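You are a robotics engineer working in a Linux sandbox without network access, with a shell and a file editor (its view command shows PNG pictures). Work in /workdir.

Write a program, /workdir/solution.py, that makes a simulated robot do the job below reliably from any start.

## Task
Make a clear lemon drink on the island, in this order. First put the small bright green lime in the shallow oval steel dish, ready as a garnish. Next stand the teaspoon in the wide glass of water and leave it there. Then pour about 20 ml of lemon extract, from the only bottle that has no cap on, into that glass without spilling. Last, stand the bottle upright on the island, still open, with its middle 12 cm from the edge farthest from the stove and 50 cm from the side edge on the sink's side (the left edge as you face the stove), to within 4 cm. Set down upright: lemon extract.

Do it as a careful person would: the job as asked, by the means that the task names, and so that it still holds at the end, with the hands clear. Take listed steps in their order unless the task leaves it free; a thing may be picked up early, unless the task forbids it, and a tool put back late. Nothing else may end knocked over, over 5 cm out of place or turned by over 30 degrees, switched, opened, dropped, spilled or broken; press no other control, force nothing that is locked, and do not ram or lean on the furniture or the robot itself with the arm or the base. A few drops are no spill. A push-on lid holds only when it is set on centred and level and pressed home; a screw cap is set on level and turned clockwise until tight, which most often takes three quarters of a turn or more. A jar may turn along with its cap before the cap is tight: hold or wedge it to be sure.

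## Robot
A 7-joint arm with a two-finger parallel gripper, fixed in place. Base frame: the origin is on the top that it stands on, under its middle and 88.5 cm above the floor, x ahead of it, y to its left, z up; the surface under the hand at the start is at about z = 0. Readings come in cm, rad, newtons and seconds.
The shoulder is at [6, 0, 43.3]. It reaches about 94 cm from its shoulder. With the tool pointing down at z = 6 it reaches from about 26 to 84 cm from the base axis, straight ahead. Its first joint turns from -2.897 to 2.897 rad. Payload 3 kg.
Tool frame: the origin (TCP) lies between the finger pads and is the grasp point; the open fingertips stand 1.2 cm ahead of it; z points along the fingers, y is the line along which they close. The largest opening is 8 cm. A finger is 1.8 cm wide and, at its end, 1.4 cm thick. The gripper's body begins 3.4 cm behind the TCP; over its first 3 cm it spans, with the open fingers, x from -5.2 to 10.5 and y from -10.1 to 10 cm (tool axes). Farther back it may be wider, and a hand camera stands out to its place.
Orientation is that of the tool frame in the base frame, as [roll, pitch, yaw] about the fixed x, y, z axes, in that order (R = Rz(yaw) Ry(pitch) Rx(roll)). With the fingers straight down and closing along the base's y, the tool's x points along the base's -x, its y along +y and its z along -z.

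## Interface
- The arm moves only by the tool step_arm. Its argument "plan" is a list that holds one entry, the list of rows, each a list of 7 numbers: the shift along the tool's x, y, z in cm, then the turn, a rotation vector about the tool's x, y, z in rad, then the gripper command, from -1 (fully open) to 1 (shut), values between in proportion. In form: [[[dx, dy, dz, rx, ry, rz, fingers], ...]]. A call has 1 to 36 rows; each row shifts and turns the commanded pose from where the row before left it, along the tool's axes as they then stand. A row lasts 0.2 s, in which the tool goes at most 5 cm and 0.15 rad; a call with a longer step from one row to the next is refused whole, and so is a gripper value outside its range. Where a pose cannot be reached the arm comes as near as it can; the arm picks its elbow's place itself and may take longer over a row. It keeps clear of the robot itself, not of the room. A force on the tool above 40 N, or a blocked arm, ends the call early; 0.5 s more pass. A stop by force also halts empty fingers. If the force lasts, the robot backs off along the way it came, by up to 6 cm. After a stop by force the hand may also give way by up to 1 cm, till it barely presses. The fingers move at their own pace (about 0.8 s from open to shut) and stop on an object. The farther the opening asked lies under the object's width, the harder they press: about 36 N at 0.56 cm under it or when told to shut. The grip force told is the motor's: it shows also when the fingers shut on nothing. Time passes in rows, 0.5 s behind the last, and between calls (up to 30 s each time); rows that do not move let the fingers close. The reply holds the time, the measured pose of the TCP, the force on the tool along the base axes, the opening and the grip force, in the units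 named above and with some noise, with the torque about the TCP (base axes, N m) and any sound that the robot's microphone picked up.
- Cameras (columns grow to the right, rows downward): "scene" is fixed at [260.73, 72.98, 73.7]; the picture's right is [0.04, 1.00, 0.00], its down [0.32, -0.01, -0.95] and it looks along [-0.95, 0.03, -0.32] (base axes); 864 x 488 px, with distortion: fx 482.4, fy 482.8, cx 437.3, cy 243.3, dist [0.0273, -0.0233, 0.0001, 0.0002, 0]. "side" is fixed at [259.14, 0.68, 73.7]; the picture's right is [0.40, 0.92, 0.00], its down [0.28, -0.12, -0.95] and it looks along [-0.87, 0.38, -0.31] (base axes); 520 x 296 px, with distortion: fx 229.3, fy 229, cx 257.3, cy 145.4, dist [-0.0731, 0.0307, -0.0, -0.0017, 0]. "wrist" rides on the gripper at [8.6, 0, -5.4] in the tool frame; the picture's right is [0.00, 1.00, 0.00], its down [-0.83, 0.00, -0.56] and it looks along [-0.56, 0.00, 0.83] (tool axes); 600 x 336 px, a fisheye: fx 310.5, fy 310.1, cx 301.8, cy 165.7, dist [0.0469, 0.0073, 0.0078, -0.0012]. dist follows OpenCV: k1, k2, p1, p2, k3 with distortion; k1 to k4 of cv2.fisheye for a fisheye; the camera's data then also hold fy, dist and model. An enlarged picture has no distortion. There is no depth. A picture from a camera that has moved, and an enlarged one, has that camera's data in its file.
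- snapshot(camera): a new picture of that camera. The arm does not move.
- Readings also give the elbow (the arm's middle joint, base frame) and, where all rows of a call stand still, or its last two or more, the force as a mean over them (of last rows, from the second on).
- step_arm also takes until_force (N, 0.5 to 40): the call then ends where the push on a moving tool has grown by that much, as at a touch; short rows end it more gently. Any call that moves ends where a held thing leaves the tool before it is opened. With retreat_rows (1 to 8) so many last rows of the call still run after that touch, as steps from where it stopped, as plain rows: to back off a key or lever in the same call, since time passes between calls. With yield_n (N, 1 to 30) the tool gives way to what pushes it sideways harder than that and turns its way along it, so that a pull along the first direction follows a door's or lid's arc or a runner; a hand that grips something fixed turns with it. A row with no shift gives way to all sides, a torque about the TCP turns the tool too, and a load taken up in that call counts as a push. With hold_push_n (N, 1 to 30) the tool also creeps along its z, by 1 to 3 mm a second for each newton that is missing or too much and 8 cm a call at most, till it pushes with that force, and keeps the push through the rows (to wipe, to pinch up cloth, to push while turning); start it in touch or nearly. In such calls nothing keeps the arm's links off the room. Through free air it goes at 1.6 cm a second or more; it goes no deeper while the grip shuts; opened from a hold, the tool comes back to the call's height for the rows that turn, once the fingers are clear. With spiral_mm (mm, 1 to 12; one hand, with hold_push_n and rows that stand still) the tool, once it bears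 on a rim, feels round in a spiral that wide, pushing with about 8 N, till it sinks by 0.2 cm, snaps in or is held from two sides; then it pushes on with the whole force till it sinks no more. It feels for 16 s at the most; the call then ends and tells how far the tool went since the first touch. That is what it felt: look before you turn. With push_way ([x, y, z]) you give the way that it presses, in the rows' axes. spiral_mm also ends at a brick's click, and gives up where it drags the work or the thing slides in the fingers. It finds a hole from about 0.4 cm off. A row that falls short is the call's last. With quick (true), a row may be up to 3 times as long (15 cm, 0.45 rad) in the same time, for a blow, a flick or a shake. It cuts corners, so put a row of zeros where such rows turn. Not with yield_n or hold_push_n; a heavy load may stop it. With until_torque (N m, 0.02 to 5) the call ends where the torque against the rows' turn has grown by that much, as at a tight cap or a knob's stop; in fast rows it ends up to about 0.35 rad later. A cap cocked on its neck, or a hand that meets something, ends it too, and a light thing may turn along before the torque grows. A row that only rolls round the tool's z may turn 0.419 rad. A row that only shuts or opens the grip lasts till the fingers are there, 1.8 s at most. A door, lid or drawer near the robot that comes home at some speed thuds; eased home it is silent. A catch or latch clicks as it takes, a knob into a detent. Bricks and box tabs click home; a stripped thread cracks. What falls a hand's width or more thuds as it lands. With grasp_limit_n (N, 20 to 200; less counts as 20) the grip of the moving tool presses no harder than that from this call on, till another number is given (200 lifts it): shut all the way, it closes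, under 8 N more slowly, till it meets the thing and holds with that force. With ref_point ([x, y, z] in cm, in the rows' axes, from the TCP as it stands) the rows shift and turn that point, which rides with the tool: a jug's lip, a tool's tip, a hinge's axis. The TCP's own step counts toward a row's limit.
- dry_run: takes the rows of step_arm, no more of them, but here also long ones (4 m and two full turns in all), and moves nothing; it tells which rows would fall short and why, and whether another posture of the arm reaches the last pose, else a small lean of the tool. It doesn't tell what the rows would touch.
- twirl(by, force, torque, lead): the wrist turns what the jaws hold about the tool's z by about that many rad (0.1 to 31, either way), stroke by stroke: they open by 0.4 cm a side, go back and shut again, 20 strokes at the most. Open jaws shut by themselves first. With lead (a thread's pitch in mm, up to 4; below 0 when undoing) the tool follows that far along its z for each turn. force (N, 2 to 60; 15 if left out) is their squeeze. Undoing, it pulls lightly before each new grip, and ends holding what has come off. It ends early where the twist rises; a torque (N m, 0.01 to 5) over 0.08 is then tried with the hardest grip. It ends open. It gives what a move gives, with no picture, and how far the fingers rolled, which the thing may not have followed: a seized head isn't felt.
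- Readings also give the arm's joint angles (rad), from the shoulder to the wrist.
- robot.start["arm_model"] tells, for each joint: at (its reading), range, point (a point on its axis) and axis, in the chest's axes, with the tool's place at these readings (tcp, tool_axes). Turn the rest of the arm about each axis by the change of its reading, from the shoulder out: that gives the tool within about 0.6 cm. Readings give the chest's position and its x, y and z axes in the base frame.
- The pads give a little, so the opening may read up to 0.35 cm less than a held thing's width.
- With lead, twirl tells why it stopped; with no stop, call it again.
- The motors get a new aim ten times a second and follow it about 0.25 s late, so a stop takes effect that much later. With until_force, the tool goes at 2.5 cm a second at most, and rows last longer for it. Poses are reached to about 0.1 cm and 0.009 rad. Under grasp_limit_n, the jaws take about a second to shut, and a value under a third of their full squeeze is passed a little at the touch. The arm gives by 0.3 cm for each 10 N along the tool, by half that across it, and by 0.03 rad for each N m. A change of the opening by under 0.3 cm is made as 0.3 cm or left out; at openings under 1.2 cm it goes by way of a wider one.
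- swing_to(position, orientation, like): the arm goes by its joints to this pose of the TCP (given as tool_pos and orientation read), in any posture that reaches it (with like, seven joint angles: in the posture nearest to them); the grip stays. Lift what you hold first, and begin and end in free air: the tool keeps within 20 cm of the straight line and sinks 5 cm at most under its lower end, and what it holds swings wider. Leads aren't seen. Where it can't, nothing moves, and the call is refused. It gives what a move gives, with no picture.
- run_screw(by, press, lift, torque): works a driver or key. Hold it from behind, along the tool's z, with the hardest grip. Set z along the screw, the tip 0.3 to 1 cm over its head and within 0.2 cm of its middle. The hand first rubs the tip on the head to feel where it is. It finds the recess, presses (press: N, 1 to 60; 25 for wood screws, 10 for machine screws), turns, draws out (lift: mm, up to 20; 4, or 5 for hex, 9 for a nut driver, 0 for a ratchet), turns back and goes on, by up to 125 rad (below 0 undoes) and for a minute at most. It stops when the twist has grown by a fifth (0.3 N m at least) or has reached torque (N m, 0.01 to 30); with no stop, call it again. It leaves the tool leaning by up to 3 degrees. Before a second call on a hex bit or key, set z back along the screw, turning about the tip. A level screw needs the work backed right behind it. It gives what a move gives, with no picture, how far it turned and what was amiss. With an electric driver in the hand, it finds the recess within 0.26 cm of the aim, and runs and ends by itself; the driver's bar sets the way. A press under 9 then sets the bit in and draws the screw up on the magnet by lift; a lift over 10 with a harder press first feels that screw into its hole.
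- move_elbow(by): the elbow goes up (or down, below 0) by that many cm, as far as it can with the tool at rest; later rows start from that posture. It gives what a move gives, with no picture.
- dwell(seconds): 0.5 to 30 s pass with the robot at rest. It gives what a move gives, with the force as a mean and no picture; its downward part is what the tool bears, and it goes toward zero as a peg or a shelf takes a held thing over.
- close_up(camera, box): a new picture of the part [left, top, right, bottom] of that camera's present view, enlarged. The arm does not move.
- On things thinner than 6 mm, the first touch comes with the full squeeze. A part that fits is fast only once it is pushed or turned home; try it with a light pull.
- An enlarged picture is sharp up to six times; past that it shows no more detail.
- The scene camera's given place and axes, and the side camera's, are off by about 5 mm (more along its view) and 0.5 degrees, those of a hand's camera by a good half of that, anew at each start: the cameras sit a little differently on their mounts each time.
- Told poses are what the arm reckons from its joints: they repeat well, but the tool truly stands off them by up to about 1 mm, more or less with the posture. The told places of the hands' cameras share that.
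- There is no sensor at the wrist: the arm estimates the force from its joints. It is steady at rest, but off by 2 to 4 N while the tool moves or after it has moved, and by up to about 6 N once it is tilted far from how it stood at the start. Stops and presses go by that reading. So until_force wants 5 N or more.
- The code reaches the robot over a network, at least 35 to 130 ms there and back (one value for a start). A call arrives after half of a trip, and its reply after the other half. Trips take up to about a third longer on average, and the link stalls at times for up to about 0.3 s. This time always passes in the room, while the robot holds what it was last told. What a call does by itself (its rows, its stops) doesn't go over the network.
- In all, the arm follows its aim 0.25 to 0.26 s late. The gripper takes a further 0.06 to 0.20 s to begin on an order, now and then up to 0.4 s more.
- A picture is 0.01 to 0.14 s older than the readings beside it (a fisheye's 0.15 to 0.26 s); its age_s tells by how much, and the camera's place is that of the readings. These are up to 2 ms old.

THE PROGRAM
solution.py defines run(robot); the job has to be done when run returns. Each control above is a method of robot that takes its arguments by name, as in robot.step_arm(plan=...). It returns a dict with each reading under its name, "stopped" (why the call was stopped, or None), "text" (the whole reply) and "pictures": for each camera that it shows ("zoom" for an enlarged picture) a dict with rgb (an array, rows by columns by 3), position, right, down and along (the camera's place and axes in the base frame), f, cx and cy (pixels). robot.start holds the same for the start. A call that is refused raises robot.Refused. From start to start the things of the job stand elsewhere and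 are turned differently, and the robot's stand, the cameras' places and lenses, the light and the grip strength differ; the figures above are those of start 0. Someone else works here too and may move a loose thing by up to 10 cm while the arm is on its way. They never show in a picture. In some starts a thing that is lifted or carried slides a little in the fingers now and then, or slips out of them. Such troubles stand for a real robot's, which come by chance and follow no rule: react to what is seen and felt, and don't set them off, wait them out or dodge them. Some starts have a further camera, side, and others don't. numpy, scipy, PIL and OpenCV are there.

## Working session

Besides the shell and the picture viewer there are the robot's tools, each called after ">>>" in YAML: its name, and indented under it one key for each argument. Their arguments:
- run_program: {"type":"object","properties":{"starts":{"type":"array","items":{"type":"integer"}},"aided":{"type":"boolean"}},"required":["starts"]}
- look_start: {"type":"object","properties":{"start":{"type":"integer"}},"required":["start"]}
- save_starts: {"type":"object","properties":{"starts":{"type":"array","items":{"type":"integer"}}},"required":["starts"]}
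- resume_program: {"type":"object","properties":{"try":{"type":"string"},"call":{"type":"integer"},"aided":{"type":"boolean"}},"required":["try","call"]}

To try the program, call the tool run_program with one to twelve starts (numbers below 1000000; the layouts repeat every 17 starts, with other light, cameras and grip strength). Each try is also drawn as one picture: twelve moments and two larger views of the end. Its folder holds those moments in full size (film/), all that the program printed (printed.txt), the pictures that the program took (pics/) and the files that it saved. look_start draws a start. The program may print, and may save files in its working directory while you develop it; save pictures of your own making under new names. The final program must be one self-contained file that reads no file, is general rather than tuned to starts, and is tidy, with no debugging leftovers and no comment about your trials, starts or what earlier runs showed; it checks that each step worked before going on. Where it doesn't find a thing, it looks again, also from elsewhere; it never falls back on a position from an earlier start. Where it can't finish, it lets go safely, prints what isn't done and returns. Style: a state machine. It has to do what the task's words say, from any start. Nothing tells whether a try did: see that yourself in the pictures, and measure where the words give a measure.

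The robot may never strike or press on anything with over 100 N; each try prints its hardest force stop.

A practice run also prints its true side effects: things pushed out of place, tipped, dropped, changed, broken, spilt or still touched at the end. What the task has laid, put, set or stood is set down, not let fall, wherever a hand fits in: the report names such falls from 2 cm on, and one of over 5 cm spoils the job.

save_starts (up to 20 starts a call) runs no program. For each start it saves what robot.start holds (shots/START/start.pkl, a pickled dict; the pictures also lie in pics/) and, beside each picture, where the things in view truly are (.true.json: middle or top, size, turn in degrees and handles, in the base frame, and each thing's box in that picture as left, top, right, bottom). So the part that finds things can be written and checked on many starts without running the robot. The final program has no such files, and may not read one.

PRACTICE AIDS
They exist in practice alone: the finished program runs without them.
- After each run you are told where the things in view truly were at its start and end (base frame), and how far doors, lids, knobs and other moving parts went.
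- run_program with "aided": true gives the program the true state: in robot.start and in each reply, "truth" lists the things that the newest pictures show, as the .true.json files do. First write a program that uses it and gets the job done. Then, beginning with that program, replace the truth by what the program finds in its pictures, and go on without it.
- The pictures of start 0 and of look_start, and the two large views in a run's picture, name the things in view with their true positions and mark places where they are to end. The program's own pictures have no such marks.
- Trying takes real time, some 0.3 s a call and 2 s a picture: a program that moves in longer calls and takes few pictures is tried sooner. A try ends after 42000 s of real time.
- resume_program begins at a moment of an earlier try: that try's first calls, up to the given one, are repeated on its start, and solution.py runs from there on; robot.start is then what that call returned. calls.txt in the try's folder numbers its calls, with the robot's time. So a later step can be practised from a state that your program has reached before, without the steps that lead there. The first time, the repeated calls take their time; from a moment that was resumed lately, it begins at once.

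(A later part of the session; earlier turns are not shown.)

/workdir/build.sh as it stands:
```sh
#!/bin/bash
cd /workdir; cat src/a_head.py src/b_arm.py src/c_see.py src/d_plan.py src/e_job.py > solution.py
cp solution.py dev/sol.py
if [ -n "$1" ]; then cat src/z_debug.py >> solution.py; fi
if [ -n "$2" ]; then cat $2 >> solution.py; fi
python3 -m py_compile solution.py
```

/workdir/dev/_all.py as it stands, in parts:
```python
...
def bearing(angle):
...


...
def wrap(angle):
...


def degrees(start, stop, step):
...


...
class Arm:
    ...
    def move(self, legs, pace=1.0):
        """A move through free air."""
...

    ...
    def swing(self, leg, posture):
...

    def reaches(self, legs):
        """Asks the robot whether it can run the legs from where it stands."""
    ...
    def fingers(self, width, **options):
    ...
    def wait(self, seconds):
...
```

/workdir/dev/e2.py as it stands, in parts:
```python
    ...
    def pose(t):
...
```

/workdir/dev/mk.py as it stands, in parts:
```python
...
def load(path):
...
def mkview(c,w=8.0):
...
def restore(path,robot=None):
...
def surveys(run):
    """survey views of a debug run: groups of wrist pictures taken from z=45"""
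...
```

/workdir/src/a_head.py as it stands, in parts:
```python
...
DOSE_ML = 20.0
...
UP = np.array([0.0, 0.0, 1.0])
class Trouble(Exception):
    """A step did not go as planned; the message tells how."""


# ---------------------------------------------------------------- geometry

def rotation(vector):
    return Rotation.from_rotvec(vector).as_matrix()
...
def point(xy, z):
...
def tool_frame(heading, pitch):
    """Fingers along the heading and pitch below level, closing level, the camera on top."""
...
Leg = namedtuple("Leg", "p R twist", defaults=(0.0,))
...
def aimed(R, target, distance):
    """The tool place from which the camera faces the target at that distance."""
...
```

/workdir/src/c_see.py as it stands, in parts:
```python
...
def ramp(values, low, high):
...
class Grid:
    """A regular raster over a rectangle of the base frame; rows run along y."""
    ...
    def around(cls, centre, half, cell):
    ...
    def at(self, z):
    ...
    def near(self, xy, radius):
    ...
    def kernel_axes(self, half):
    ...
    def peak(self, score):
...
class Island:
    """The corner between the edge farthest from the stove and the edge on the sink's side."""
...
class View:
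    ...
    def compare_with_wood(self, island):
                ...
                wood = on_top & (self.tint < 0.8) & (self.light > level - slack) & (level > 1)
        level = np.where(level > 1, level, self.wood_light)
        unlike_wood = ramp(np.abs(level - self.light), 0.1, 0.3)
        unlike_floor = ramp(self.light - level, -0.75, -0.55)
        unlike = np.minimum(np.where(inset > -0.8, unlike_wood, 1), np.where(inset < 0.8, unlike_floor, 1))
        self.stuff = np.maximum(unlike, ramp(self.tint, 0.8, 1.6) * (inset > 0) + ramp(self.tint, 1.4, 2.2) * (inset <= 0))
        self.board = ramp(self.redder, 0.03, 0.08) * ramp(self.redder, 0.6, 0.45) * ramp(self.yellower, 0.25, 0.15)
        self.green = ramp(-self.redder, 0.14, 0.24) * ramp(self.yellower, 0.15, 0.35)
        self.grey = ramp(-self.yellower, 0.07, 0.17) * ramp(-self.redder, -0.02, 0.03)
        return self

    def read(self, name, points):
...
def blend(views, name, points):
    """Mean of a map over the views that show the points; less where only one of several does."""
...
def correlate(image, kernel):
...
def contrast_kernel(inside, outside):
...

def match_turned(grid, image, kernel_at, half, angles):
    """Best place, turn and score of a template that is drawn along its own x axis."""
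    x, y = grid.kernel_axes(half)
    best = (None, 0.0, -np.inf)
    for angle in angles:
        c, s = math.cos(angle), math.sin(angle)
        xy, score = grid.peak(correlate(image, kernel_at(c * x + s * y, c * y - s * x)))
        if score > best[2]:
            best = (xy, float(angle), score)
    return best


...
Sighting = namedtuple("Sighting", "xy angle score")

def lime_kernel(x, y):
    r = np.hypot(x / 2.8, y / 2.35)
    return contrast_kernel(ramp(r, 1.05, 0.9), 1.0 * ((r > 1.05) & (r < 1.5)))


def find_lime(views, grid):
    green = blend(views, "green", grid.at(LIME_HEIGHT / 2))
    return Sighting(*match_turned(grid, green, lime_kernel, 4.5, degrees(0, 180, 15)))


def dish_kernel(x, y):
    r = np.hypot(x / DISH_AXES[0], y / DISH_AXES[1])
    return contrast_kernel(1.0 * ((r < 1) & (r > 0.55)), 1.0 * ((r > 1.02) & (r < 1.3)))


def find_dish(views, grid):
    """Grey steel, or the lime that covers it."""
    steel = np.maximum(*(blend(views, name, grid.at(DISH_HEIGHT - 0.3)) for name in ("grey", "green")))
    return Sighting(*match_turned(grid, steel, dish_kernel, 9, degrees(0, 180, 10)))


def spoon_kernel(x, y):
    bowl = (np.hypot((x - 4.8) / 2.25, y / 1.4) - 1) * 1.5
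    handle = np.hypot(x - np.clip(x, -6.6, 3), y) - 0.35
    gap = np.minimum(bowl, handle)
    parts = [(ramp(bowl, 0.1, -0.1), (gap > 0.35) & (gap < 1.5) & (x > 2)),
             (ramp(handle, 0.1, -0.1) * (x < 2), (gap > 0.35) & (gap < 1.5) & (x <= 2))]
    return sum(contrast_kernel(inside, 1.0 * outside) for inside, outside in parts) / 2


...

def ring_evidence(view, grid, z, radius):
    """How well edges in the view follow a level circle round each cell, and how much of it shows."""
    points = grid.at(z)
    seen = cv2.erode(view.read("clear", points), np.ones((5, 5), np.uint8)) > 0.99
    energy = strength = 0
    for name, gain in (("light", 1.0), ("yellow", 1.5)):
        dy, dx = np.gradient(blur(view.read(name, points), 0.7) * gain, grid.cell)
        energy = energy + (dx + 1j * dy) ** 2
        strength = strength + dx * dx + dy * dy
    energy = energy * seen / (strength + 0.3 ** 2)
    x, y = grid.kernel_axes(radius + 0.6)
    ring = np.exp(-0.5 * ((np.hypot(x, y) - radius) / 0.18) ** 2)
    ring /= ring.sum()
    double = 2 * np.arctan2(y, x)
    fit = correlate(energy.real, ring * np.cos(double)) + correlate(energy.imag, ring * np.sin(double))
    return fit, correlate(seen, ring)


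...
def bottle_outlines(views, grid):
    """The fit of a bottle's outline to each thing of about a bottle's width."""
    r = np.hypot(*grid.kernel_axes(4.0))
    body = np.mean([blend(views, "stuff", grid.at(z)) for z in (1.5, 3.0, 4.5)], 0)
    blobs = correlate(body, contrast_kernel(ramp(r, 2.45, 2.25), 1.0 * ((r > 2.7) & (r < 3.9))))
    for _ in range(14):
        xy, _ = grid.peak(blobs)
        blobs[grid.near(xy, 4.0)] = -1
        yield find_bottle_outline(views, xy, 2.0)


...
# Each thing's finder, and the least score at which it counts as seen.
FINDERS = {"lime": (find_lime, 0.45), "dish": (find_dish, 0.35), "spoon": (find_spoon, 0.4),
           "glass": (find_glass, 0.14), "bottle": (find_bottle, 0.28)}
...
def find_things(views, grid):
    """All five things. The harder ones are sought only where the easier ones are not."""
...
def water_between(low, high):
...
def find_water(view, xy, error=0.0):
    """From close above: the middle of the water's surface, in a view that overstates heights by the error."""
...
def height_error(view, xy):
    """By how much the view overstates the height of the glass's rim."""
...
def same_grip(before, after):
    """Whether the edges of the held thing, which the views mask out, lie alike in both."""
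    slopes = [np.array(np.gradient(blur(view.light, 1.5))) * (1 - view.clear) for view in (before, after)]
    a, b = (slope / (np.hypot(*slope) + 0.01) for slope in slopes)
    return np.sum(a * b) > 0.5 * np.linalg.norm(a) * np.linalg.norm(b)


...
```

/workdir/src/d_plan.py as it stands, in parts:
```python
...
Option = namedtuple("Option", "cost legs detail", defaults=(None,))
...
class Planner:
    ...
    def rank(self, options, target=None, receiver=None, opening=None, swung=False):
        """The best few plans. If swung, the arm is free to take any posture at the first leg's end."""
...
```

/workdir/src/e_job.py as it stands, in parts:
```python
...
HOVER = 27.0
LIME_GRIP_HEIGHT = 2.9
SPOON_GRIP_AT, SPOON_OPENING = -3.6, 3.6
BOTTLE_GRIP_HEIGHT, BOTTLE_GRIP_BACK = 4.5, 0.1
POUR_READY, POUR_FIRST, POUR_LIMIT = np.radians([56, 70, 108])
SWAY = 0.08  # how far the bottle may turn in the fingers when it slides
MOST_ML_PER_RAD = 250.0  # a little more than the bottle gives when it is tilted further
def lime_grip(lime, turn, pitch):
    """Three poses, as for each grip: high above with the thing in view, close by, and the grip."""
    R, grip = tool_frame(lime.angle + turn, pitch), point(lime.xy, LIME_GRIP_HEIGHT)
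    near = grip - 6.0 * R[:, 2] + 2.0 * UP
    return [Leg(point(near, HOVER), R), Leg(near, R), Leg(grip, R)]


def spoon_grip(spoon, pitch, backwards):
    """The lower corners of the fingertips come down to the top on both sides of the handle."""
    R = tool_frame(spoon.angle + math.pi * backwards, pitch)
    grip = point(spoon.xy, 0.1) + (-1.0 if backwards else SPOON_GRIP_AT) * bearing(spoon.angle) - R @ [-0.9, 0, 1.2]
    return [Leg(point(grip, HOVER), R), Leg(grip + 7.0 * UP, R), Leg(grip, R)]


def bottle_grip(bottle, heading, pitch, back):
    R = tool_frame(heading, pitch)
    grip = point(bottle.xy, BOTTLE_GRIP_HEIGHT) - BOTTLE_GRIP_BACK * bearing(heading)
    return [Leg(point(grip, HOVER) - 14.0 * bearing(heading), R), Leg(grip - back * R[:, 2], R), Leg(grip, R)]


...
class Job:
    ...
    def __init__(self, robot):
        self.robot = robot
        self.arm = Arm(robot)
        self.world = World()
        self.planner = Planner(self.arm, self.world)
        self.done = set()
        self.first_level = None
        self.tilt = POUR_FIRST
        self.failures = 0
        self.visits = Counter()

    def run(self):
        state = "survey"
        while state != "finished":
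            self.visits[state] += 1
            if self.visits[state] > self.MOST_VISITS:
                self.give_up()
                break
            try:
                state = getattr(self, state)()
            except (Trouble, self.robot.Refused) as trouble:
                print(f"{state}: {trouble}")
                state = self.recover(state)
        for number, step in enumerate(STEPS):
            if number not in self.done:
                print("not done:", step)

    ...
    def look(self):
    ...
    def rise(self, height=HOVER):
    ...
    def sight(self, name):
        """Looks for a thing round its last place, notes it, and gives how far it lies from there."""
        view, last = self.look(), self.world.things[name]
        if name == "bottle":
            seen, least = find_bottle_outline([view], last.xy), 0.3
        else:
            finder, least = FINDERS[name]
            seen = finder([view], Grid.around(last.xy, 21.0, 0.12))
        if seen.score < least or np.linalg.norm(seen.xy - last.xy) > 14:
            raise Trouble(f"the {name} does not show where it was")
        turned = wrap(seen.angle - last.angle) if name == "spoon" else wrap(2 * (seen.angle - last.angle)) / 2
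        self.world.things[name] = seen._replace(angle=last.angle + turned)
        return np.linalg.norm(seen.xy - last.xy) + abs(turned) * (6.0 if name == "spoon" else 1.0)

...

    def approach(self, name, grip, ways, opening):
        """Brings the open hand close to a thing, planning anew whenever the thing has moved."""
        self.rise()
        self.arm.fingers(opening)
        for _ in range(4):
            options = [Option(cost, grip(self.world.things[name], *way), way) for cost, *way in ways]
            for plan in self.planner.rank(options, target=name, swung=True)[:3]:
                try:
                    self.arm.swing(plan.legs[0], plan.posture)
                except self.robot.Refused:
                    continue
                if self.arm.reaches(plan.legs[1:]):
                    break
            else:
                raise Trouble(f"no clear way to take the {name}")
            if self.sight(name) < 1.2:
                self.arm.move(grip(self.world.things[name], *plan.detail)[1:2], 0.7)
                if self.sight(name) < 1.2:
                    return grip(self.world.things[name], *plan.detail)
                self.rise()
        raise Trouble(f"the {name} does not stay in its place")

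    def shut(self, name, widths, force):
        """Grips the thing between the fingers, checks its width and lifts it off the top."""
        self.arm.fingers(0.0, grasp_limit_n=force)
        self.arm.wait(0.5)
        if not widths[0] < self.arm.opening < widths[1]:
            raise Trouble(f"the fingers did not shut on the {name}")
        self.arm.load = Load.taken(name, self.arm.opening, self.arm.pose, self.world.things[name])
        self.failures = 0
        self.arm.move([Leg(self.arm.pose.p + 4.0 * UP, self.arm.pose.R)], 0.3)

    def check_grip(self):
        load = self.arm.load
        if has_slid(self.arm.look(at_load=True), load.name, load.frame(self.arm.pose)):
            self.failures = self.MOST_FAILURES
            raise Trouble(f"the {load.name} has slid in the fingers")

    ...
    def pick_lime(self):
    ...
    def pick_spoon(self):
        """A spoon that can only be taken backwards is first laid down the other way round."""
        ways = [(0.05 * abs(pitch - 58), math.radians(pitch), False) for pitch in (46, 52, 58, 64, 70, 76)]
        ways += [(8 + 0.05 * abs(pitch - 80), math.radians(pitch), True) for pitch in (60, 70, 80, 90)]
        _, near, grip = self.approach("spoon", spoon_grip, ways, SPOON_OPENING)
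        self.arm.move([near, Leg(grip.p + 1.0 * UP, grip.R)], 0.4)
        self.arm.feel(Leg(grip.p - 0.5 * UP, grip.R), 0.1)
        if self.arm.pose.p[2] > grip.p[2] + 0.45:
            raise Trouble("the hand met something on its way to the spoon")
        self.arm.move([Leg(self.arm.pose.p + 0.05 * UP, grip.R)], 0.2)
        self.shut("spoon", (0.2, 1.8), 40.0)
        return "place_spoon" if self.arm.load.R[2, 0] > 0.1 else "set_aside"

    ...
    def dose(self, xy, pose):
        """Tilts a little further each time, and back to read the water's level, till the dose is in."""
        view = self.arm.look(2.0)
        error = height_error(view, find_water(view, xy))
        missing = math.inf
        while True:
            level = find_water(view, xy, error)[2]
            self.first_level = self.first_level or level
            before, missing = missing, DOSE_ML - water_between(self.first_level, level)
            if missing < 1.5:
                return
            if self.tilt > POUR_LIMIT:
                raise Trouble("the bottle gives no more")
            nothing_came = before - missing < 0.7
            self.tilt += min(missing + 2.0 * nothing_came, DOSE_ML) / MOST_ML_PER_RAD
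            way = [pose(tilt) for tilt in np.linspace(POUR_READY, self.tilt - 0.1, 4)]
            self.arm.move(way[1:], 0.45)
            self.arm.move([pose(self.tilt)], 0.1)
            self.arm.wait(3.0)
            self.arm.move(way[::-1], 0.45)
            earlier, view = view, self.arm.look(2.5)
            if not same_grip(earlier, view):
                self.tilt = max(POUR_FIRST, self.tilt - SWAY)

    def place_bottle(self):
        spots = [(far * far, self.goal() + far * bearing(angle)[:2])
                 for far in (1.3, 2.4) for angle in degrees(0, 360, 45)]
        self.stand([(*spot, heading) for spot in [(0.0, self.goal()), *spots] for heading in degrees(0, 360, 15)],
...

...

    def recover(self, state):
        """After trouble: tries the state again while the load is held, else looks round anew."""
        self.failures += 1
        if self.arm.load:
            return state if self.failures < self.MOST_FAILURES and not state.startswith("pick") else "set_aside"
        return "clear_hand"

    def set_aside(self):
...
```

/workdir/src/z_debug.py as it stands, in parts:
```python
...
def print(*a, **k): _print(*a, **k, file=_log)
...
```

View /workdir/v/m.png

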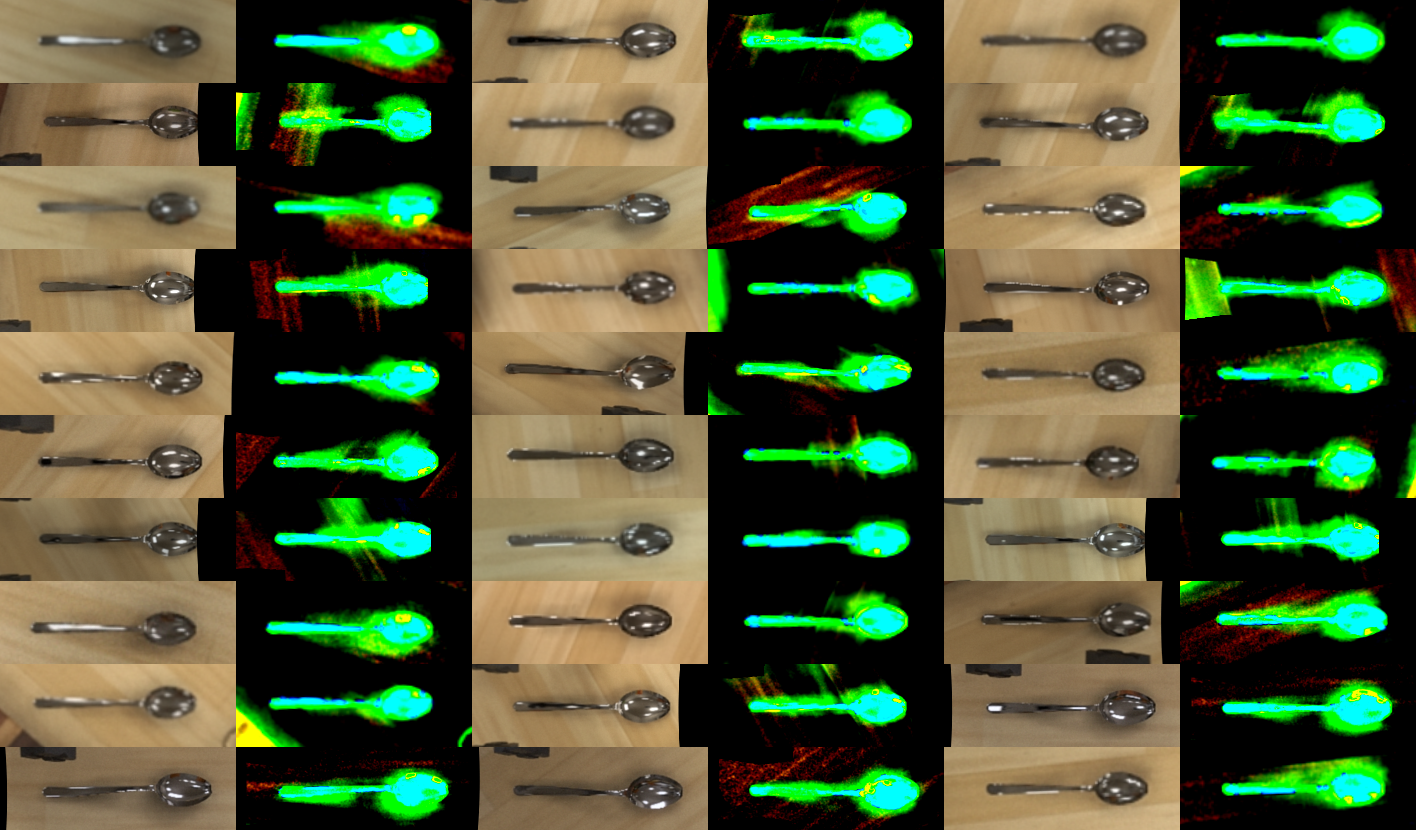

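```bash
cd /workdir && python3 - <<'E'
s=open('src/c_see.py').read()
s=s.replace("""        self.grey = ramp(-self.yellower, 0.07, 0.17) * ramp(-self.redder, -0.02, 0.03)
""","""        self.grey = ramp(-self.yellower, 0.07, 0.17) * ramp(-self.redder, -0.02, 0.03)
        self.steel = np.maximum(self.grey, ramp(level - self.light, 0.4, 0.7))
""")
open('src/c_see.py','w').write(s)
E
cat > t39.py <<'E'
import sys,re; sys.path.insert(0,'dev')
from mk import *
data=pickle.load(open('spoons.pkl','rb'))
def kern(x,y,side=0):
    bowl = (np.hypot((x - 4.8) / 2.25, y / 1.4) - 1) * 1.5
    handle = np.hypot(x - np.clip(x, -6.6, 3), y) - 0.35
    gap = np.minimum(bowl, handle)
    round_=(gap > 0.35) & (gap < 1.5) & (side*y>=0)
    parts = [(ramp(bowl, 0.1, -0.1), round_ & (x > 2)), (ramp(handle, 0.1, -0.1) * (x < 2), round_ & (x <= 2))]
    return sum(contrast_kernel(inside, 1.0 * outside) for inside, outside in parts) / 2
def mt(grid,image,angles,ridge):
    x,y=grid.kernel_axes(9); best=(None,0,-9)
    for a in angles:
        c,s=math.cos(a),math.sin(a); u,w=c*x+s*y,c*y-s*x
        sc=np.minimum(correlate(image,kern(u,w,1)),correlate(image,kern(u,w,-1))) if ridge else correlate(image,kern(u,w))
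        xy,v=grid.peak(sc)
        if v>best[2]: best=(xy,a,v)
    return best
rows=[]
for d in data[int(sys.argv[1])::2]:
    isl=Island((0,0),0); vars(isl).update(d['isl'])
    v=mkview(load(d['f']),3.6).compare_with_wood(isl); row=[]
    for name,ridge,unseen in (('stuff',0,0),('steel',0,0),('steel',0,1),('steel',1,1)):
        g=Grid.around(d['true'],22,0.15); P=g.at(0.7); im=blend([v],name,P)+unseen*(1-v.read('clear',P))
        g.free=g.near(d['true'],13)
        _,a,_=mt(g,im,degrees(0,360,5),ridge); xy,a,s=mt(g,im,a+degrees(-4,5,1),ridge)
        e=xy-d['true']; al=e@bearing(d['ang'])[:2]; ac=e@bearing(d['ang']+math.pi/2)[:2]
        im2=im.copy(); u=(g.x-xy[0])*math.cos(a)+(g.y-xy[1])*math.sin(a); w=-(g.x-xy[0])*math.sin(a)+(g.y-xy[1])*math.cos(a)
        im2[(abs(u)<8.5)&(abs(w)<2.6)&(v.read('clear',P)>.5)]=0
        f=mt(g,im2,degrees(0,360,10),ridge)[2]
        row.append((al,ac,math.degrees(wrap(a-d['ang'])),s,f))
    rows.append((d['f'],v.cam['position'][2],row))
pickle.dump(rows,open(f'/tmp/r{sys.argv[1]}.pkl','wb'))
E
time (python3 t39.py 0 & sleep 1; python3 t39.py 1; wait)
cat > t39b.py <<'E'
import pickle,numpy as np
np.set_printoptions(precision=2,suppress=True,linewidth=170)
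R=pickle.load(open('/tmp/r0.pkl','rb'))+pickle.load(open('/tmp/r1.pkl','rb')); R.sort(key=lambda r:r[0])
A=np.array([r[2] for r in R]); z=np.array([r[1] for r in R])
for k in range(A.shape[1]):
  for nm,m in (('high',z>25),('near',z<=25)):
    a=A[m,k]; print(k,nm,'along mean/sd/max',a[:,0].mean().round(2),a[:,0].std().round(2),abs(a[:,0]).max().round(2),'across',a[:,1].std().round(2),abs(a[:,1]).max().round(2),'ang',a[:,2].std().round(1),abs(a[:,2]).max().round(1),'score min',np.sort(a[:,3])[:3],'false max',np.sort(a[:,4])[-4:])
for r,a in zip(R,A):
    if abs(a[:,0]).max()>1 or abs(a[:,2]).max()>3.5: print(r[0],round(r[1]),a[:,0],a[:,2],a[:,3])
E
python3 t39b.py
```

```text
0 high along mean/sd/max -0.02 0.39 0.87 across 0.27 0.64 ang 0.7 2.0 score min [0.64 0.7  0.75] false max [0.48 0.49 0.5  0.56]
0 near along mean/sd/max -0.29 0.57 1.89 across 0.22 0.49 ang 0.8 2.0 score min [0.7  0.7  0.75] false max [0.48 0.48 0.5  0.52]
1 high along mean/sd/max 0.0 0.39 0.87 across 0.24 0.54 ang 0.7 2.0 score min [0.7  0.71 0.72] false max [0.51 0.52 0.53 0.54]
1 near along mean/sd/max -0.16 0.42 1.31 across 0.19 0.43 ang 0.6 2.0 score min [0.74 0.75 0.76] false max [0.49 0.5  0.51 0.52]
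2 high along mean/sd/max -0.0 0.39 0.87 across 0.24 0.54 ang 0.7 2.0 score min [0.7  0.71 0.72] false max [0.48 0.49 0.51 0.52]
2 near along mean/sd/max -0.06 0.67 3.81 across 1.27 8.72 ang 18.3 127.0 score min [0.5  0.56 0.56] false max [0.5  0.51 0.51 0.51]
3 high along mean/sd/max -0.0 0.39 0.87 across 0.24 0.54 ang 0.7 2.0 score min [0.7  0.71 0.72] false max [0.37 0.37 0.39 0.43]
3 near along mean/sd/max -0.14 0.35 1.01 across 0.2 0.43 ang 0.7 2.0 score min [0.49 0.52 0.53] false max [0.39 0.39 0.39 0.39]
runs/011_start12/pics/091_wrist 18 [-1.09 -0.66  3.81  0.14] [  0.   1. 127.  -1.] [0.75 0.77 0.5  0.49]
runs/012_start20/pics/091_wrist 18 [-1.39 -0.76 -0.33 -0.33] [1. 0. 0. 0.] [0.83 0.79 0.61 0.6 ]
runs/012_start24/pics/095_wrist 17 [-0.87 -0.68 -1.01 -1.01] [0. 0. 0. 0.] [0.83 0.85 0.71 0.71]
runs/013_start37/pics/091_wrist 18 [-1.49 -0.86 -0.22 -0.22] [0. 0. 0. 0.] [0.78 0.75 0.58 0.58]
runs/013_start46/pics/090_wrist 18 [-1.75 -1.31 -0.69 -0.51] [ 0.  1.  1. -1.] [0.7  0.77 0.56 0.53]
runs/013_start46/pics/144_wrist 18 [-1.89 -1.31 -0.36 -0.36] [0. 1. 0. 0.] [0.7  0.76 0.56 0.52]
real	3m22.504s
user	6m35.042s
sys	0m0.414s
```

```bash
cd /workdir && for r in 011_start8 012_start23 013_start36 011_start1 013_start39 013_start38 013_start42; do echo "### $r"; sed -n '/== pick_bottle/,$p' runs/$r/log.txt | grep -E '^==|held|poured|stopped' | cut -c1-150; done
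```

```text
### 011_start8
== pick_bottle call 114 t=160.3
== pour call 127 t=179.5
      [held #133 t=194.4 bottle off (own axes) [ 0.31 -0.01  0.  ] tilt 0 vs 0 open 4.59]
   tilt 70.0 level 6.372 poured 0.0
   tilt 74.6 level 6.350 poured -0.8
   tilt 79.2 level 6.360 poured -0.4
   tilt 83.8 level 6.332 poured -1.5
   tilt 88.3 level 6.536 poured 6.1
   tilt 91.5 level 6.800 poured 16.1
      [held #178 t=307.2 bottle off (own axes) [ 0.62  0.1  -0.34] tilt 51 vs 56 open 4.52]
   tilt 92.4 level 6.806 poured 16.3
   tilt 93.2 level 6.788 poured 15.7
   tilt 94.2 level 6.796 poured 16.0
   tilt 95.2 level 6.780 poured 15.3
   tilt 96.2 level 6.804 poured 16.3
      [held #208 t=396.5 bottle off (own axes) [ 0.79  0.06 -0.66] tilt 55 vs 56 open 4.52]
   tilt 97.1 level 6.854 poured 18.2
   tilt 97.5 level 6.986 poured 23.2
== place_bottle call 215 t=421.1
== check_bottle call 221 t=441.6
### 012_start23
== pick_bottle call 106 t=151.3
== pour call 119 t=172.3
      [held #124 t=179.8 bottle off (own axes) [ 0.03 -0.04  0.05] tilt 0 vs 0 open 4.71]
   tilt 70.0 level 6.304 poured 0.0
   tilt 74.6 level 6.294 poured -0.4
   tilt 79.2 level 6.300 poured -0.1
   tilt 83.8 level 6.302 poured -0.1
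   tilt 88.3 level 6.386 poured 3.1
   tilt 92.2 level 6.660 poured 13.3
   tilt 93.7 level 6.726 poured 15.8
      [held #175 t=309.1 bottle off (own axes) [ 0.57 -0.03 -0.03] tilt 56 vs 56 open 4.52]
   tilt 94.7 level 6.812 poured 19.1
== place_bottle call 176 t=315.6
== check_bottle call 181 t=331.7
### 013_start36
== pick_bottle call 165 t=243.6
== pour call 178 t=264.2
      [held #183 t=269.6 bottle off (own axes) [ 0.33  0.03 -0.04] tilt 0 vs 0 open 4.65]
   tilt 70.0 level 6.338 poured 0.0
   tilt 74.6 level 6.350 poured 0.4
   SWAYED poured
   tilt 74.6 level 6.350 poured 0.4
   tilt 79.2 level 6.330 poured -0.3
      [held #216 t=348.1 bottle off (own axes) [ 0.78 -0.01 -0.22] tilt 57 vs 56 open 4.55]
   SWAYED poured
   tilt 79.2 level 6.360 poured 0.8
   tilt 83.6 level 6.350 poured 0.4
   tilt 88.1 level 6.412 poured 2.8
      [held #234 t=397.0 bottle off (own axes) [ 1.36  0.   -0.25] tilt 57 vs 56 open 4.53]
   SWAYED poured
   tilt 87.5 level 6.726 poured 14.6
   tilt 88.8 level 6.734 poured 14.9
   tilt 90.4 level 6.754 poured 15.6
   tilt 91.4 level 6.730 poured 14.7
   tilt 93.1 level 6.814 poured 17.9
   tilt 93.5 level 6.812 poured 17.8
   tilt 94.5 level 6.884 poured 20.6
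== place_bottle call 271 t=506.3
== check_bottle call 277 t=530.8
### 011_start1
== pick_bottle call 216 t=312.0
== pour call 229 t=334.1
      [call 232 step_arm stopped: stopped in row 4: the held thing left the tool; the commanded pose is now the measured one at [1.9, -60.79, 13.0] F 
== clear_hand call 232 t=339.4
== survey call 234 t=342.1
== pick_bottle call 272 t=384.2
== pour call 285 t=413.3
      [call 288 step_arm stopped: stopped in row 5: the held thing left the tool; the commanded pose is now the measured one at [1.51, -60.53, 13.08] 
== clear_hand call 288 t=420.0
== survey call 290 t=422.4
== pick_bottle call 328 t=465.2
== pour call 341 t=495.8
== pour call 342 t=495.8
== set_aside call 343 t=495.8
== survey call 348 t=520.4
== pick_bottle call 386 t=561.2
== pour call 399 t=589.9
      [held #404 t=600.8 bottle off (own axes) [ 0.18 -0.02  0.01] tilt 0 vs 0 open 4.55]
   tilt 70.0 level 6.362 poured 0.0
   tilt 74.6 level 6.380 poured 0.7
   tilt 79.0 level 6.350 poured -0.4
   tilt 83.6 level 6.348 poured -0.5
   tilt 88.2 level 6.514 poured 5.7
   tilt 91.5 level 6.764 poured 15.1
   tilt 92.6 level 6.900 poured 20.3
== place_bottle call 450 t=726.7
== check_bottle call 456 t=745.1
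### 013_start39
== pick_bottle call 162 t=229.0
== pour call 175 t=249.5
   tilt 70.0 level 6.320 poured 0.0
   tilt 74.6 level 6.314 poured -0.2
   tilt 79.2 level 6.320 poured 0.0
   tilt 83.8 level 6.350 poured 1.1
   tilt 88.1 level 6.646 poured 12.2
   tilt 89.9 level 6.810 poured 18.4
   tilt 90.2 level 6.890 poured 21.5
== place_bottle call 226 t=370.1
== check_bottle call 232 t=395.3
### 013_start38
### 013_start42
== pick_bottle call 108 t=158.8
== pour call 121 t=180.8
      [held #126 t=186.1 bottle off (own axes) [ 0.36 -0.07 -0.04] tilt 0 vs 0 open 4.75]
   tilt 70.0 level 6.326 poured 0.0
   tilt 74.6 level 6.292 poured -1.3
   tilt 79.2 level 6.296 poured -1.1
   tilt 83.8 level 6.314 poured -0.4
   tilt 88.3 level 6.670 poured 12.9
   tilt 90.0 level 6.844 poured 19.5
== place_bottle call 166 t=287.9
== check_bottle call 173 t=329.3
```

```bash
cd /workdir && python3 - <<'E'
def sub(f,a,b):
    s=open(f).read(); assert s.count(a)==1,(f,a,s.count(a)); open(f,'w').write(s.replace(a,b))
C='src/c_see.py'; J='src/e_job.py'; A='src/a_head.py'
sub(C,"        self.steel = np.maximum(self.grey, ramp(level - self.light, 0.4, 0.7))\n","        self.no_steel = np.minimum(1 - self.grey, ramp(self.light - level, -0.7, -0.4))\n")
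sub(C,'''def match_turned(grid, image, kernel_at, half, angles):
    """Best place, turn and score of a template that is drawn along its own x axis."""''','''def match_turned(grid, image, kernels_at, half, angles):
    """Best place, turn and score of templates that are drawn along their own x axis and must all fit."""''')
sub(C,'''        xy, score = grid.peak(correlate(image, kernel_at(c * x + s * y, c * y - s * x)))
''','''        kernels = kernels_at(c * x + s * y, c * y - s * x)
        xy, score = grid.peak(np.min([correlate(image, kernel) for kernel in kernels], 0))
''')
sub(C,"def lime_kernel(x, y)","def lime_kernels(x, y)")
sub(C,"    return contrast_kernel(ramp(r, 1.05, 0.9), 1.0 * ((r > 1.05) & (r < 1.5)))","    return [contrast_kernel(ramp(r, 1.05, 0.9), (r > 1.05) & (r < 1.5))]")
sub(C,"green, lime_kernel,","green, lime_kernels,")
sub(C,"def dish_kernel(x, y)","def dish_kernels(x, y)")
sub(C,"    return contrast_kernel(1.0 * ((r < 1) & (r > 0.55)), 1.0 * ((r > 1.02) & (r < 1.3)))","    return [contrast_kernel((r < 1) & (r > 0.55), (r > 1.02) & (r < 1.3))]")
sub(C,"steel, dish_kernel,","steel, dish_kernels,")
sub(C,"1.0 * ((r > 2.7) & (r < 3.9))","(r > 2.7) & (r < 3.9)")
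s=open(C).read(); a=s.index("def spoon_kernel(x, y)"); b=s.index("def ring_evidence")
s=s[:a]+'''def spoon_kernels(x, y):
    """The bowl and the handle against what lies to their left, and against what lies to their right."""
    bowl = (np.hypot((x - 4.8) / 2.25, y / 1.4) - 1) * 1.5
    handle = np.hypot(x - np.clip(x, -6.6, 3), y) - 0.35
    gap = np.minimum(bowl, handle)
    beside = [(gap > 0.35) & (gap < 1.5) & (side * y >= 0) for side in (-1, 1)]
    return [contrast_kernel(ramp(bowl, 0.1, -0.1), strip & (x > 2)) / 2
            + contrast_kernel(ramp(handle, 0.1, -0.1) * (x < 2), strip & (x <= 2)) / 2 for strip in beside]


def find_spoon(views, grid):
    """The angle points from the handle to the bowl."""
    steel = 1 - blend(views, "no_steel", grid.at(0.7))
    _, angle, _ = match_turned(grid, steel, spoon_kernels, 9, degrees(0, 360, 5))
    return Sighting(*match_turned(grid, steel, spoon_kernels, 9, angle + degrees(-4, 5, 1)))


'''+s[b:]
open(C,'w').write(s)
sub(C,'"spoon": (find_spoon, 0.4)','"spoon": (find_spoon, 0.45)')
sub(C,"np.sum(a * b) > 0.5 *","np.sum(a * b) > 0.45 *")

sub(A,'''    """A step did not go as planned; the message tells how."""
''','''    """A step did not go as planned; the message tells how."""


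class LooseGrip(Trouble):
    """What the hand holds has to be set down and taken anew."""
''')

sub(J,"SPOON_GRIP_AT, SPOON_OPENING = -3.6, 3.6","SPOON_OPENING = 3.6")
sub(J,"np.radians([56, 70, 108])","np.radians([56, 79, 108])")
s=open(J).read(); a=s.index("def spoon_grip("); b=s.index("def bottle_grip(")
s=s[:a]+'''def spoon_grip(spoon, along, turn, skew, pitch):
    """The lower corners of the fingertips come down to the top on both sides of the handle."""
    square, R = (tool_frame(spoon.angle + turn + extra, pitch) for extra in (0, skew))
    near = aimed(square, point(spoon.xy, 0), 19.0)
    grip = point(spoon.xy, 0.1) + along * bearing(spoon.angle) - R @ [-0.9, 0, 1.2]
    return [Leg(point(near, HOVER), square), Leg(near, square), Leg(grip + 3.0 * UP, R), Leg(grip, R)]


'''+s[b:]
s=s.replace('"""Three poses, as for each grip: high above with the thing in view, close by, and the grip."""','"""As for each grip: a pose high above, one close by, both with the thing in view, and the way in."""')
open(J,'w').write(s)
sub(J,'''            seen = finder([view], Grid.around(last.xy, 21.0, 0.12))
        if seen.score < least or np.linalg.norm(seen.xy - last.xy) > 14:
''','''            grid = Grid.around(last.xy, 22.0, 0.12)
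            grid.free = grid.near(last.xy, 13.0)
            seen = finder([view], grid)
        if seen.score < least:
''')
sub(J,'''        ways = [(0.05 * abs(pitch - 58), math.radians(pitch), False) for pitch in (46, 52, 58, 64, 70, 76)]
        ways += [(8 + 0.05 * abs(pitch - 80), math.radians(pitch), True) for pitch in (60, 70, 80, 90)]
        _, near, grip = self.approach("spoon", spoon_grip, ways, SPOON_OPENING)
        self.arm.move([near, Leg(grip.p + 1.0 * UP, grip.R)], 0.4)
''','''        holds = [(0.05 * abs(pitch - 58), -3.6, 0, pitch) for pitch in (46, 52, 58, 64, 70, 76)]
        holds += [(8 + 0.05 * abs(pitch - 80) + 0.4 * abs(along + 1.5), along, 180, pitch)
                  for pitch in (50, 60, 70, 80, 90) for along in (-1.0, -2.3, -3.6)]
        ways = [(cost + 0.06 * abs(skew), along, *np.radians([turn, skew, pitch]))
                for cost, along, turn, pitch in holds for skew in (0, -12, 12, -24, 24)]
        _, near, above, grip = self.approach("spoon", spoon_grip, ways, SPOON_OPENING)
        self.arm.move([near, above, Leg(grip.p + 1.0 * UP, grip.R)], 0.4)
''')
sub(J,'''            options = [Option(cost, grip(self.world.things[name], *way), way) for cost, *way in ways]
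''','''            options = [Option(cost + 1.0 * self.misses[name, tuple(way)], grip(self.world.things[name], *way), way)
                       for cost, *way in ways]
''')
sub(J,'''            if self.sight(name) < 1.2:
                self.arm.move(grip(self.world.things[name], *plan.detail)[1:2], 0.7)
                if self.sight(name) < 1.2:
                    return grip(self.world.things[name], *plan.detail)
                self.rise()
''','''            try:
                if self.sight(name) < 1.2:
                    self.arm.move(grip(self.world.things[name], *plan.detail)[1:2], 0.7)
                    if self.sight(name) < 1.2:
                        return grip(self.world.things[name], *plan.detail)
                    self.misses[name, tuple(plan.detail)] += 1
                    self.rise()
            except Trouble:
                self.misses[name, tuple(plan.detail)] += 1
                raise
''')
sub(J,"        self.visits = Counter()\n","        self.visits = Counter()\n        self.misses = Counter()\n")
sub(J,"state = self.recover(state)","state = self.recover(state, trouble)")
sub(J,'''            self.failures = self.MOST_FAILURES
            raise Trouble(f"the {load.name} has slid in the fingers")''','''            raise LooseGrip(f"the {load.name} has slid in the fingers")''')
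sub(J,'''    def recover(self, state):
        """After trouble: tries the state again while the load is held, else looks round anew."""
        self.failures += 1
        if self.arm.load:
            return state if self.failures < self.MOST_FAILURES and not state.startswith("pick") else "set_aside"
        return "clear_hand"
''','''    def recover(self, state, trouble):
        """After trouble: tries the state again while the load is held well, else looks round anew."""
        self.failures += 1
        if not self.arm.load:
            return "clear_hand"
        held_well = not isinstance(trouble, LooseGrip) and not state.startswith("pick")
        return state if held_well and self.failures < self.MOST_FAILURES else "set_aside"
''')
s=open(J).read(); a=s.index("        view = self.arm.look(2.0)"); b=s.index("    def place_bottle")
s=s[:a]+'''        view = earlier = self.arm.look(2.0)
        error = height_error(view, find_water(view, xy))
        missing, slid_before = math.inf, False
        while True:
            level = find_water(view, xy, error)[2]
            self.first_level = self.first_level or level
            before, missing = missing, DOSE_ML - water_between(self.first_level, level)
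            if missing < 2.0:
                return
            if self.tilt > POUR_LIMIT:
                raise Trouble("the bottle gives no more")
            if not same_grip(earlier, view):
                if slid_before:
                    raise LooseGrip("the bottle keeps sliding in the fingers")
                self.tilt, slid_before = max(POUR_FIRST, self.tilt - SWAY), True
            nothing_came = before - missing < 0.7
            self.tilt += min(missing + 3.0 * nothing_came, DOSE_ML) / MOST_ML_PER_RAD
            way = [pose(tilt) for tilt in np.linspace(POUR_READY, self.tilt - 0.1, 4)]
            self.arm.move(way[1:], 0.45)
            self.arm.move([pose(self.tilt)], 0.1)
            self.arm.wait(3.0)
            self.arm.move(way[::-1], 0.45)
            earlier, view = view, self.arm.look(2.5)

'''+s[b:]
open(J,'w').write(s)
E
cat > t40.py <<'E'
import sys; sys.path.insert(0,'dev')
from mk import *
runs=sorted(glob.glob('runs/01[23]_*'))[int(sys.argv[1])::2]
for run in runs:
    sts=sorted(glob.glob(run+'/state_*pick_lime.pkl')); j=restore(sts[0]); isl=j.world.island
    V=[mkview(load(f)).compare_with_wood(isl) for f in surveys(run)[0]] if surveys(run) else None
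    if not V: print(run,'no survey'); continue
    g=Grid(isl.corner,isl.corner+[112,62],0.2); t=time.time(); T=find_things(V,g); t=time.time()-t
    old=j.world.things['spoon']; s=T['spoon']
    g.free&=~g.near(s.xy,9); f=find_spoon(V,g)
    print(run,s.xy-old.xy,round(math.degrees(wrap(s.angle-old.angle))),'score %.2f old %.2f false %.2f'%(s.score,old.score,f.score),f.xy,'cpu %.1f'%t,flush=True)
    j=restore(sorted(glob.glob(run+'/state_*pick_spoon.pkl'))[0]); j.arm.opening=3.6
    class Stop(Exception): pass
    def ap(name,grip,ways,op):
        P=j.planner.rank([Option(c,grip(j.world.things[name],*w),w) for c,*w in ways],target=name,swung=True)
        print('     ',[(round(p.cost,1),round(p.gap,1),p.detail[0],*np.round(np.degrees(p.detail[1:])).astype(int).tolist()) for p in P[:3]]); raise Stop
    j.approach=ap
    try: j.pick_spoon()
    except Stop: pass
E
(python3 t40.py 0 > /tmp/o0 & sleep 1; python3 t40.py 1 > /tmp/o1; wait); cat /tmp/o0 /tmp/o1 | sed 's/np.float64//g'
```

```text
runs/012_start20 [0.2 0. ] 1 score 0.72 old 0.86 false 0.41 [ 69.18 -37.11] cpu 7.7
      [((12.0), (1.4), -1.0, 180, 0, 60), ((12.8), (0.7), -1.0, 180, 0, 70), ((14.0), (0.9), -2.3, 180, 0, 60)]
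runs/012_start23 [0.2 0.2] 1 score 0.68 old 0.79 false 0.44 [ 42.31 -35.49] cpu 5.8
      [((0.3), (3.1), -3.6, 0, 0, 64), ((0.6), (1.8), -3.6, 0, 0, 58), ((0.6), (3.9), -3.6, 0, 0, 70)]
runs/012_start26 [ 0.2 -0.2] -1 score 0.67 old 0.81 false 0.40 [ 42.6 -47.8] cpu 6.7
      [((1.5), (3.0), -3.6, 0, 0, 76), ((1.8), (3.5), -3.6, 0, -12, 76), ((2.3), (4.4), -3.6, 0, -24, 76)]
runs/012_start31 [0. 0.] 1 score 0.71 old 0.84 false 0.54 [ -5.4 -10.4] cpu 7.9
      [((2.6), (3.5), -3.6, 0, 12, 76), ((2.7), (3.1), -3.6, 0, 0, 76), ((2.9), (3.1), -3.6, 0, -12, 76)]
runs/012_start33 [ 0.2 -0.2] 1 score 0.76 old 0.84 false 0.43 [ 42.8 -24. ] cpu 6.7
      [((4.7), (1.0), -3.6, 0, 12, 76), ((6.1), (0.8), -3.6, 0, 24, 76), ((6.4), (0.6), -3.6, 0, 24, 64)]
runs/013_start35 [0. 0.] -1 score 0.73 old 0.74 false 0.44 [ 47.6 -53.2] cpu 5.4
      [((0.0), (3.5), -3.6, 0, 0, 58), ((0.3), (4.1), -3.6, 0, 0, 64), ((0.4), (2.9), -3.6, 0, 0, 52)]
runs/013_start37 [0. 0.] 0 score 0.63 old 0.75 false 0.41 [ 69.2 -36.8] cpu 7.7
      [((11.0), (1.1), -1.0, 180, 0, 70), ((11.8), (1.4), -1.0, 180, 0, 60), ((14.1), (0.9), -2.3, 180, 0, 60)]
runs/013_start39 [ 0.4 -0.2] 1 score 0.72 old 0.66 false 0.43 [ 37.2 -37.8] cpu 6.7
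      [((0.0), (3.5), -3.6, 0, 0, 58), ((0.3), (4.1), -3.6, 0, 0, 64), ((0.4), (2.9), -3.6, 0, 0, 52)]
runs/013_start44 [0. 0.] 0 score 0.64 old 0.69 false 0.42 [ 94.8 -46.6] cpu 7.2
      [((1.9), (2.2), -3.6, 0, 0, 76), ((2.2), (2.2), -3.6, 0, -12, 76), ((2.3), (1.7), -3.6, 0, -12, 70)]
runs/013_start47 [0.2 0. ] 1 score 0.70 old 0.86 false 0.42 [ 87.  -37.4] cpu 5.4
      [((1.6), (2.2), -3.6, 0, 0, 76), ((2.0), (2.3), -3.6, 0, -12, 76), ((2.3), (1.8), -3.6, 0, -12, 70)]
runs/012_start22 [ 0.4 -0.2] 1 score 0.75 old 0.70 false 0.45 [ 37.6 -37.8] cpu 6.9
      [((0.0), (3.5), -3.6, 0, 0, 58), ((0.3), (4.1), -3.6, 0, 0, 64), ((0.4), (2.9), -3.6, 0, 0, 52)]
runs/012_start24 [ 0.2 -0.2] 1 score 0.72 old 0.76 false 0.45 [ 44.2 -51. ] cpu 5.4
      [((0.6), (3.0), -3.6, 0, 0, 70), ((0.6), (2.6), -3.6, 0, 0, 64), ((0.9), (3.3), -3.6, 0, 0, 76)]
runs/012_start28 [0. 0.] 0 score 0.78 old 0.80 false 0.56 [ -5.  -10.8] cpu 7.4
      [((1.5), (1.7), -3.6, 0, 0, 76), ((1.6), (2.5), -3.6, 0, 12, 70), ((1.6), (1.8), -3.6, 0, 12, 64)]
runs/012_start32 [ 0.  -0.2] 0 score 0.72 old 0.79 false 0.55 [ -5.2 -10.2] cpu 7.2
      [((1.7), (1.4), -3.6, 0, 0, 64), ((2.0), (1.7), -3.6, 0, 0, 70), ((2.8), (2.2), -3.6, 0, -12, 70)]
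runs/013_start34 [0. 0.] 0 score 0.73 old 0.84 false 0.41 [ 95.2 -47.4] cpu 5.6
      [((0.8), (2.9), -3.6, 0, 0, 52), ((1.0), (2.2), -3.6, 0, 0, 46), ((1.4), (3.2), -3.6, 0, 0, 70)]
runs/013_start36 [0.2 0. ] 0 score 0.64 old 0.80 false 0.43 [ 38.6 -24. ] cpu 5.3
      [((10.7), (1.6), -1.0, 180, 0, 70), ((11.2), (1.5), -1.0, 180, 12, 70), ((11.3), (1.6), -2.3, 180, 12, 70)]
runs/013_start38 [0. 0.] 0 score 0.76 old 0.86 false 0.42 [ 56.  -36.6] cpu 7.7
      [((0.2), (2.6), -3.6, 0, 0, 58), ((0.6), (2.8), -3.6, 0, 0, 64), ((0.6), (2.3), -3.6, 0, 0, 52)]
runs/013_start42 [ 0.2 -0.2] -1 score 0.69 old 0.82 false 0.61 [ -5.6 -10. ] cpu 7.2
      [((0.8), (2.6), -3.6, 0, 0, 70), ((0.8), (1.9), -3.6, 0, 0, 64), ((0.9), (3.4), -3.6, 0, 0, 76)]
runs/013_start46 [ 0.4 -0.2] 0 score 0.66 old 0.73 false 0.41 [ 58.31 -32.29] cpu 6.1
      [((10.2), (2.5), -1.0, 180, 12, 60), ((11.6), (1.5), -1.0, 180, 12, 70), ((11.8), (1.5), -1.0, 180, 0, 50)]
```

```bash
cd /workdir && python3 - <<'E'
def sub(f,a,b):
    s=open(f).read(); assert s.count(a)==1,(f,a,s.count(a)); open(f,'w').write(s.replace(a,b))
C='src/c_see.py'
sub(C,"        self.no_steel = np.minimum(1 - self.grey, ramp(self.light - level, -0.7, -0.4))\n","        self.steel_or_not = np.maximum(self.grey, ramp(level - self.light, 0.4, 0.7)) - 0.5\n")
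sub(C,'steel = 1 - blend(views, "no_steel", grid.at(0.7))','steel = blend(views, "steel_or_not", grid.at(0.7))')
sub(C,'"spoon": (find_spoon, 0.45)','"spoon": (find_spoon, 0.48)')
E
sed -i 's/^    j=restore(sorted(glob.glob(run+.\/state_\*pick_spoon/    continue\n&/' t40.py
(python3 t40.py 0 > /tmp/o0 & sleep 1; python3 t40.py 1 > /tmp/o1; wait); cat /tmp/o0 /tmp/o1
cat > t41.py <<'E'
import sys; sys.path.insert(0,'dev')
from mk import *
R=[]
for d in pickle.load(open('spoons.pkl','rb')):
    isl=Island((0,0),0); vars(isl).update(d['isl'])
    v=mkview(load(d['f']),3.6).compare_with_wood(isl)
    g=Grid.around(d['true'],22,0.12); g.free=g.near(d['true'],13); s=find_spoon([v],g); e=s.xy-d['true']
    R.append((e@bearing(d['ang'])[:2],e@bearing(d['ang']+math.pi/2)[:2],math.degrees(wrap(s.angle-d['ang'])),s.score))
R=np.array(R); print(R.std(0),abs(R).max(0),np.sort(R[:,3])[:10])
E
python3 t41.py
```

```text
runs/012_start20 [0.2 0. ] 1 score 0.72 old 0.86 false 0.41 [ 69.18 -37.11] cpu 7.6
runs/012_start23 [0.2 0.2] 1 score 0.68 old 0.79 false 0.44 [ 42.31 -35.49] cpu 6.7
runs/012_start26 [ 0.2 -0.2] -1 score 0.67 old 0.81 false 0.40 [ 42.6 -47.8] cpu 7.7
runs/012_start31 [0. 0.] 1 score 0.71 old 0.84 false 0.43 [ 55.2 -50.8] cpu 5.1
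runs/012_start33 [ 0.2 -0.2] 1 score 0.76 old 0.84 false 0.43 [ 42.8 -24. ] cpu 4.9
runs/013_start35 [0. 0.] -1 score 0.73 old 0.74 false 0.44 [ 47.6 -53.2] cpu 5.3
runs/013_start37 [0. 0.] 0 score 0.63 old 0.75 false 0.41 [ 69.2 -36.8] cpu 5.3
runs/013_start39 [ 0.4 -0.2] 1 score 0.72 old 0.66 false 0.43 [ 37.2 -37.8] cpu 5.7
runs/013_start44 [0. 0.] 0 score 0.64 old 0.69 false 0.42 [ 44.2 -53.6] cpu 5.9
runs/013_start47 [0.2 0. ] 1 score 0.70 old 0.86 false 0.42 [ 87.  -37.4] cpu 5.9
runs/012_start22 [ 0.4 -0.2] 1 score 0.75 old 0.70 false 0.45 [ 37.6 -37.8] cpu 6.6
runs/012_start24 [ 0.2 -0.2] 1 score 0.72 old 0.76 false 0.45 [ 44.2 -51. ] cpu 5.2
runs/012_start28 [0. 0.] 0 score 0.78 old 0.80 false 0.44 [ 59.6 -30.4] cpu 5.9
runs/012_start32 [ 0.  -0.2] 0 score 0.72 old 0.79 false 0.44 [ 88.6 -20.6] cpu 6.1
runs/013_start34 [0. 0.] 0 score 0.73 old 0.84 false 0.42 [ 70.4 -51.6] cpu 5.4
runs/013_start36 [0.2 0. ] 0 score 0.64 old 0.80 false 0.43 [ 38.6 -24. ] cpu 4.9
runs/013_start38 [0. 0.] 0 score 0.76 old 0.86 false 0.42 [ 56.  -36.6] cpu 5.5
runs/013_start42 [ 0.2 -0.2] -1 score 0.69 old 0.82 false 0.39 [ -3.2 -55.2] cpu 7.0
runs/013_start46 [ 0.4 -0.2] 0 score 0.66 old 0.73 false 0.41 [ 58.31 -32.29] cpu 5.2
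[0.38 0.22 0.67 0.07] [0.97 0.52 2.   0.92] [0.63 0.63 0.64 0.65 0.65 0.68 0.7  0.7  0.71 0.71]
```

```bash
cd /workdir && python3 - <<'E'
J='src/e_job.py'
def sub(f,a,b):
    s=open(f).read(); assert s.count(a)==1,(f,a,s.count(a)); open(f,'w').write(s.replace(a,b))
s=open(J).read(); a=s.index("    def approach("); b=s.index("    def shut(")
s=s[:a]+'''    def hover(self, name, grip, ways):
        """Swings over a thing for the best way to take it. Ways that ended in trouble cost more."""
        options = [Option(cost + self.misses[name, tuple(way)], grip(self.world.things[name], *way), tuple(way))
                   for cost, *way in ways]
        for plan in self.planner.rank(options, target=name, swung=True)[:3]:
            try:
                self.arm.swing(plan.legs[0], plan.posture)
            except self.robot.Refused:
                continue
            if self.arm.reaches(plan.legs[1:]):
                self.last_way = name, plan.detail
                return plan.detail
        raise Trouble(f"no clear way to take the {name}")

    def approach(self, name, grip, ways, opening):
        """Brings the open hand close to a thing, planning anew whenever the thing has moved."""
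        for _ in range(4):
            self.rise()
            self.arm.fingers(opening)
            way = self.hover(name, grip, ways)
            if self.sight(name) < 1.2:
                self.arm.move(grip(self.world.things[name], *way)[1:2], 0.7)
                if self.sight(name) < 1.2:
                    return grip(self.world.things[name], *way)
        raise Trouble(f"the {name} does not stay in its place")

'''+s[b:]
open(J,'w').write(s)
sub(J,"        self.misses = Counter()\n","        self.misses = Counter()\n        self.last_way = None\n")
sub(J,"        self.failures += 1\n","        self.failures += 1\n        self.misses[self.last_way] += 1\n")
E
./build.sh debug
```

```text
(no output)
```

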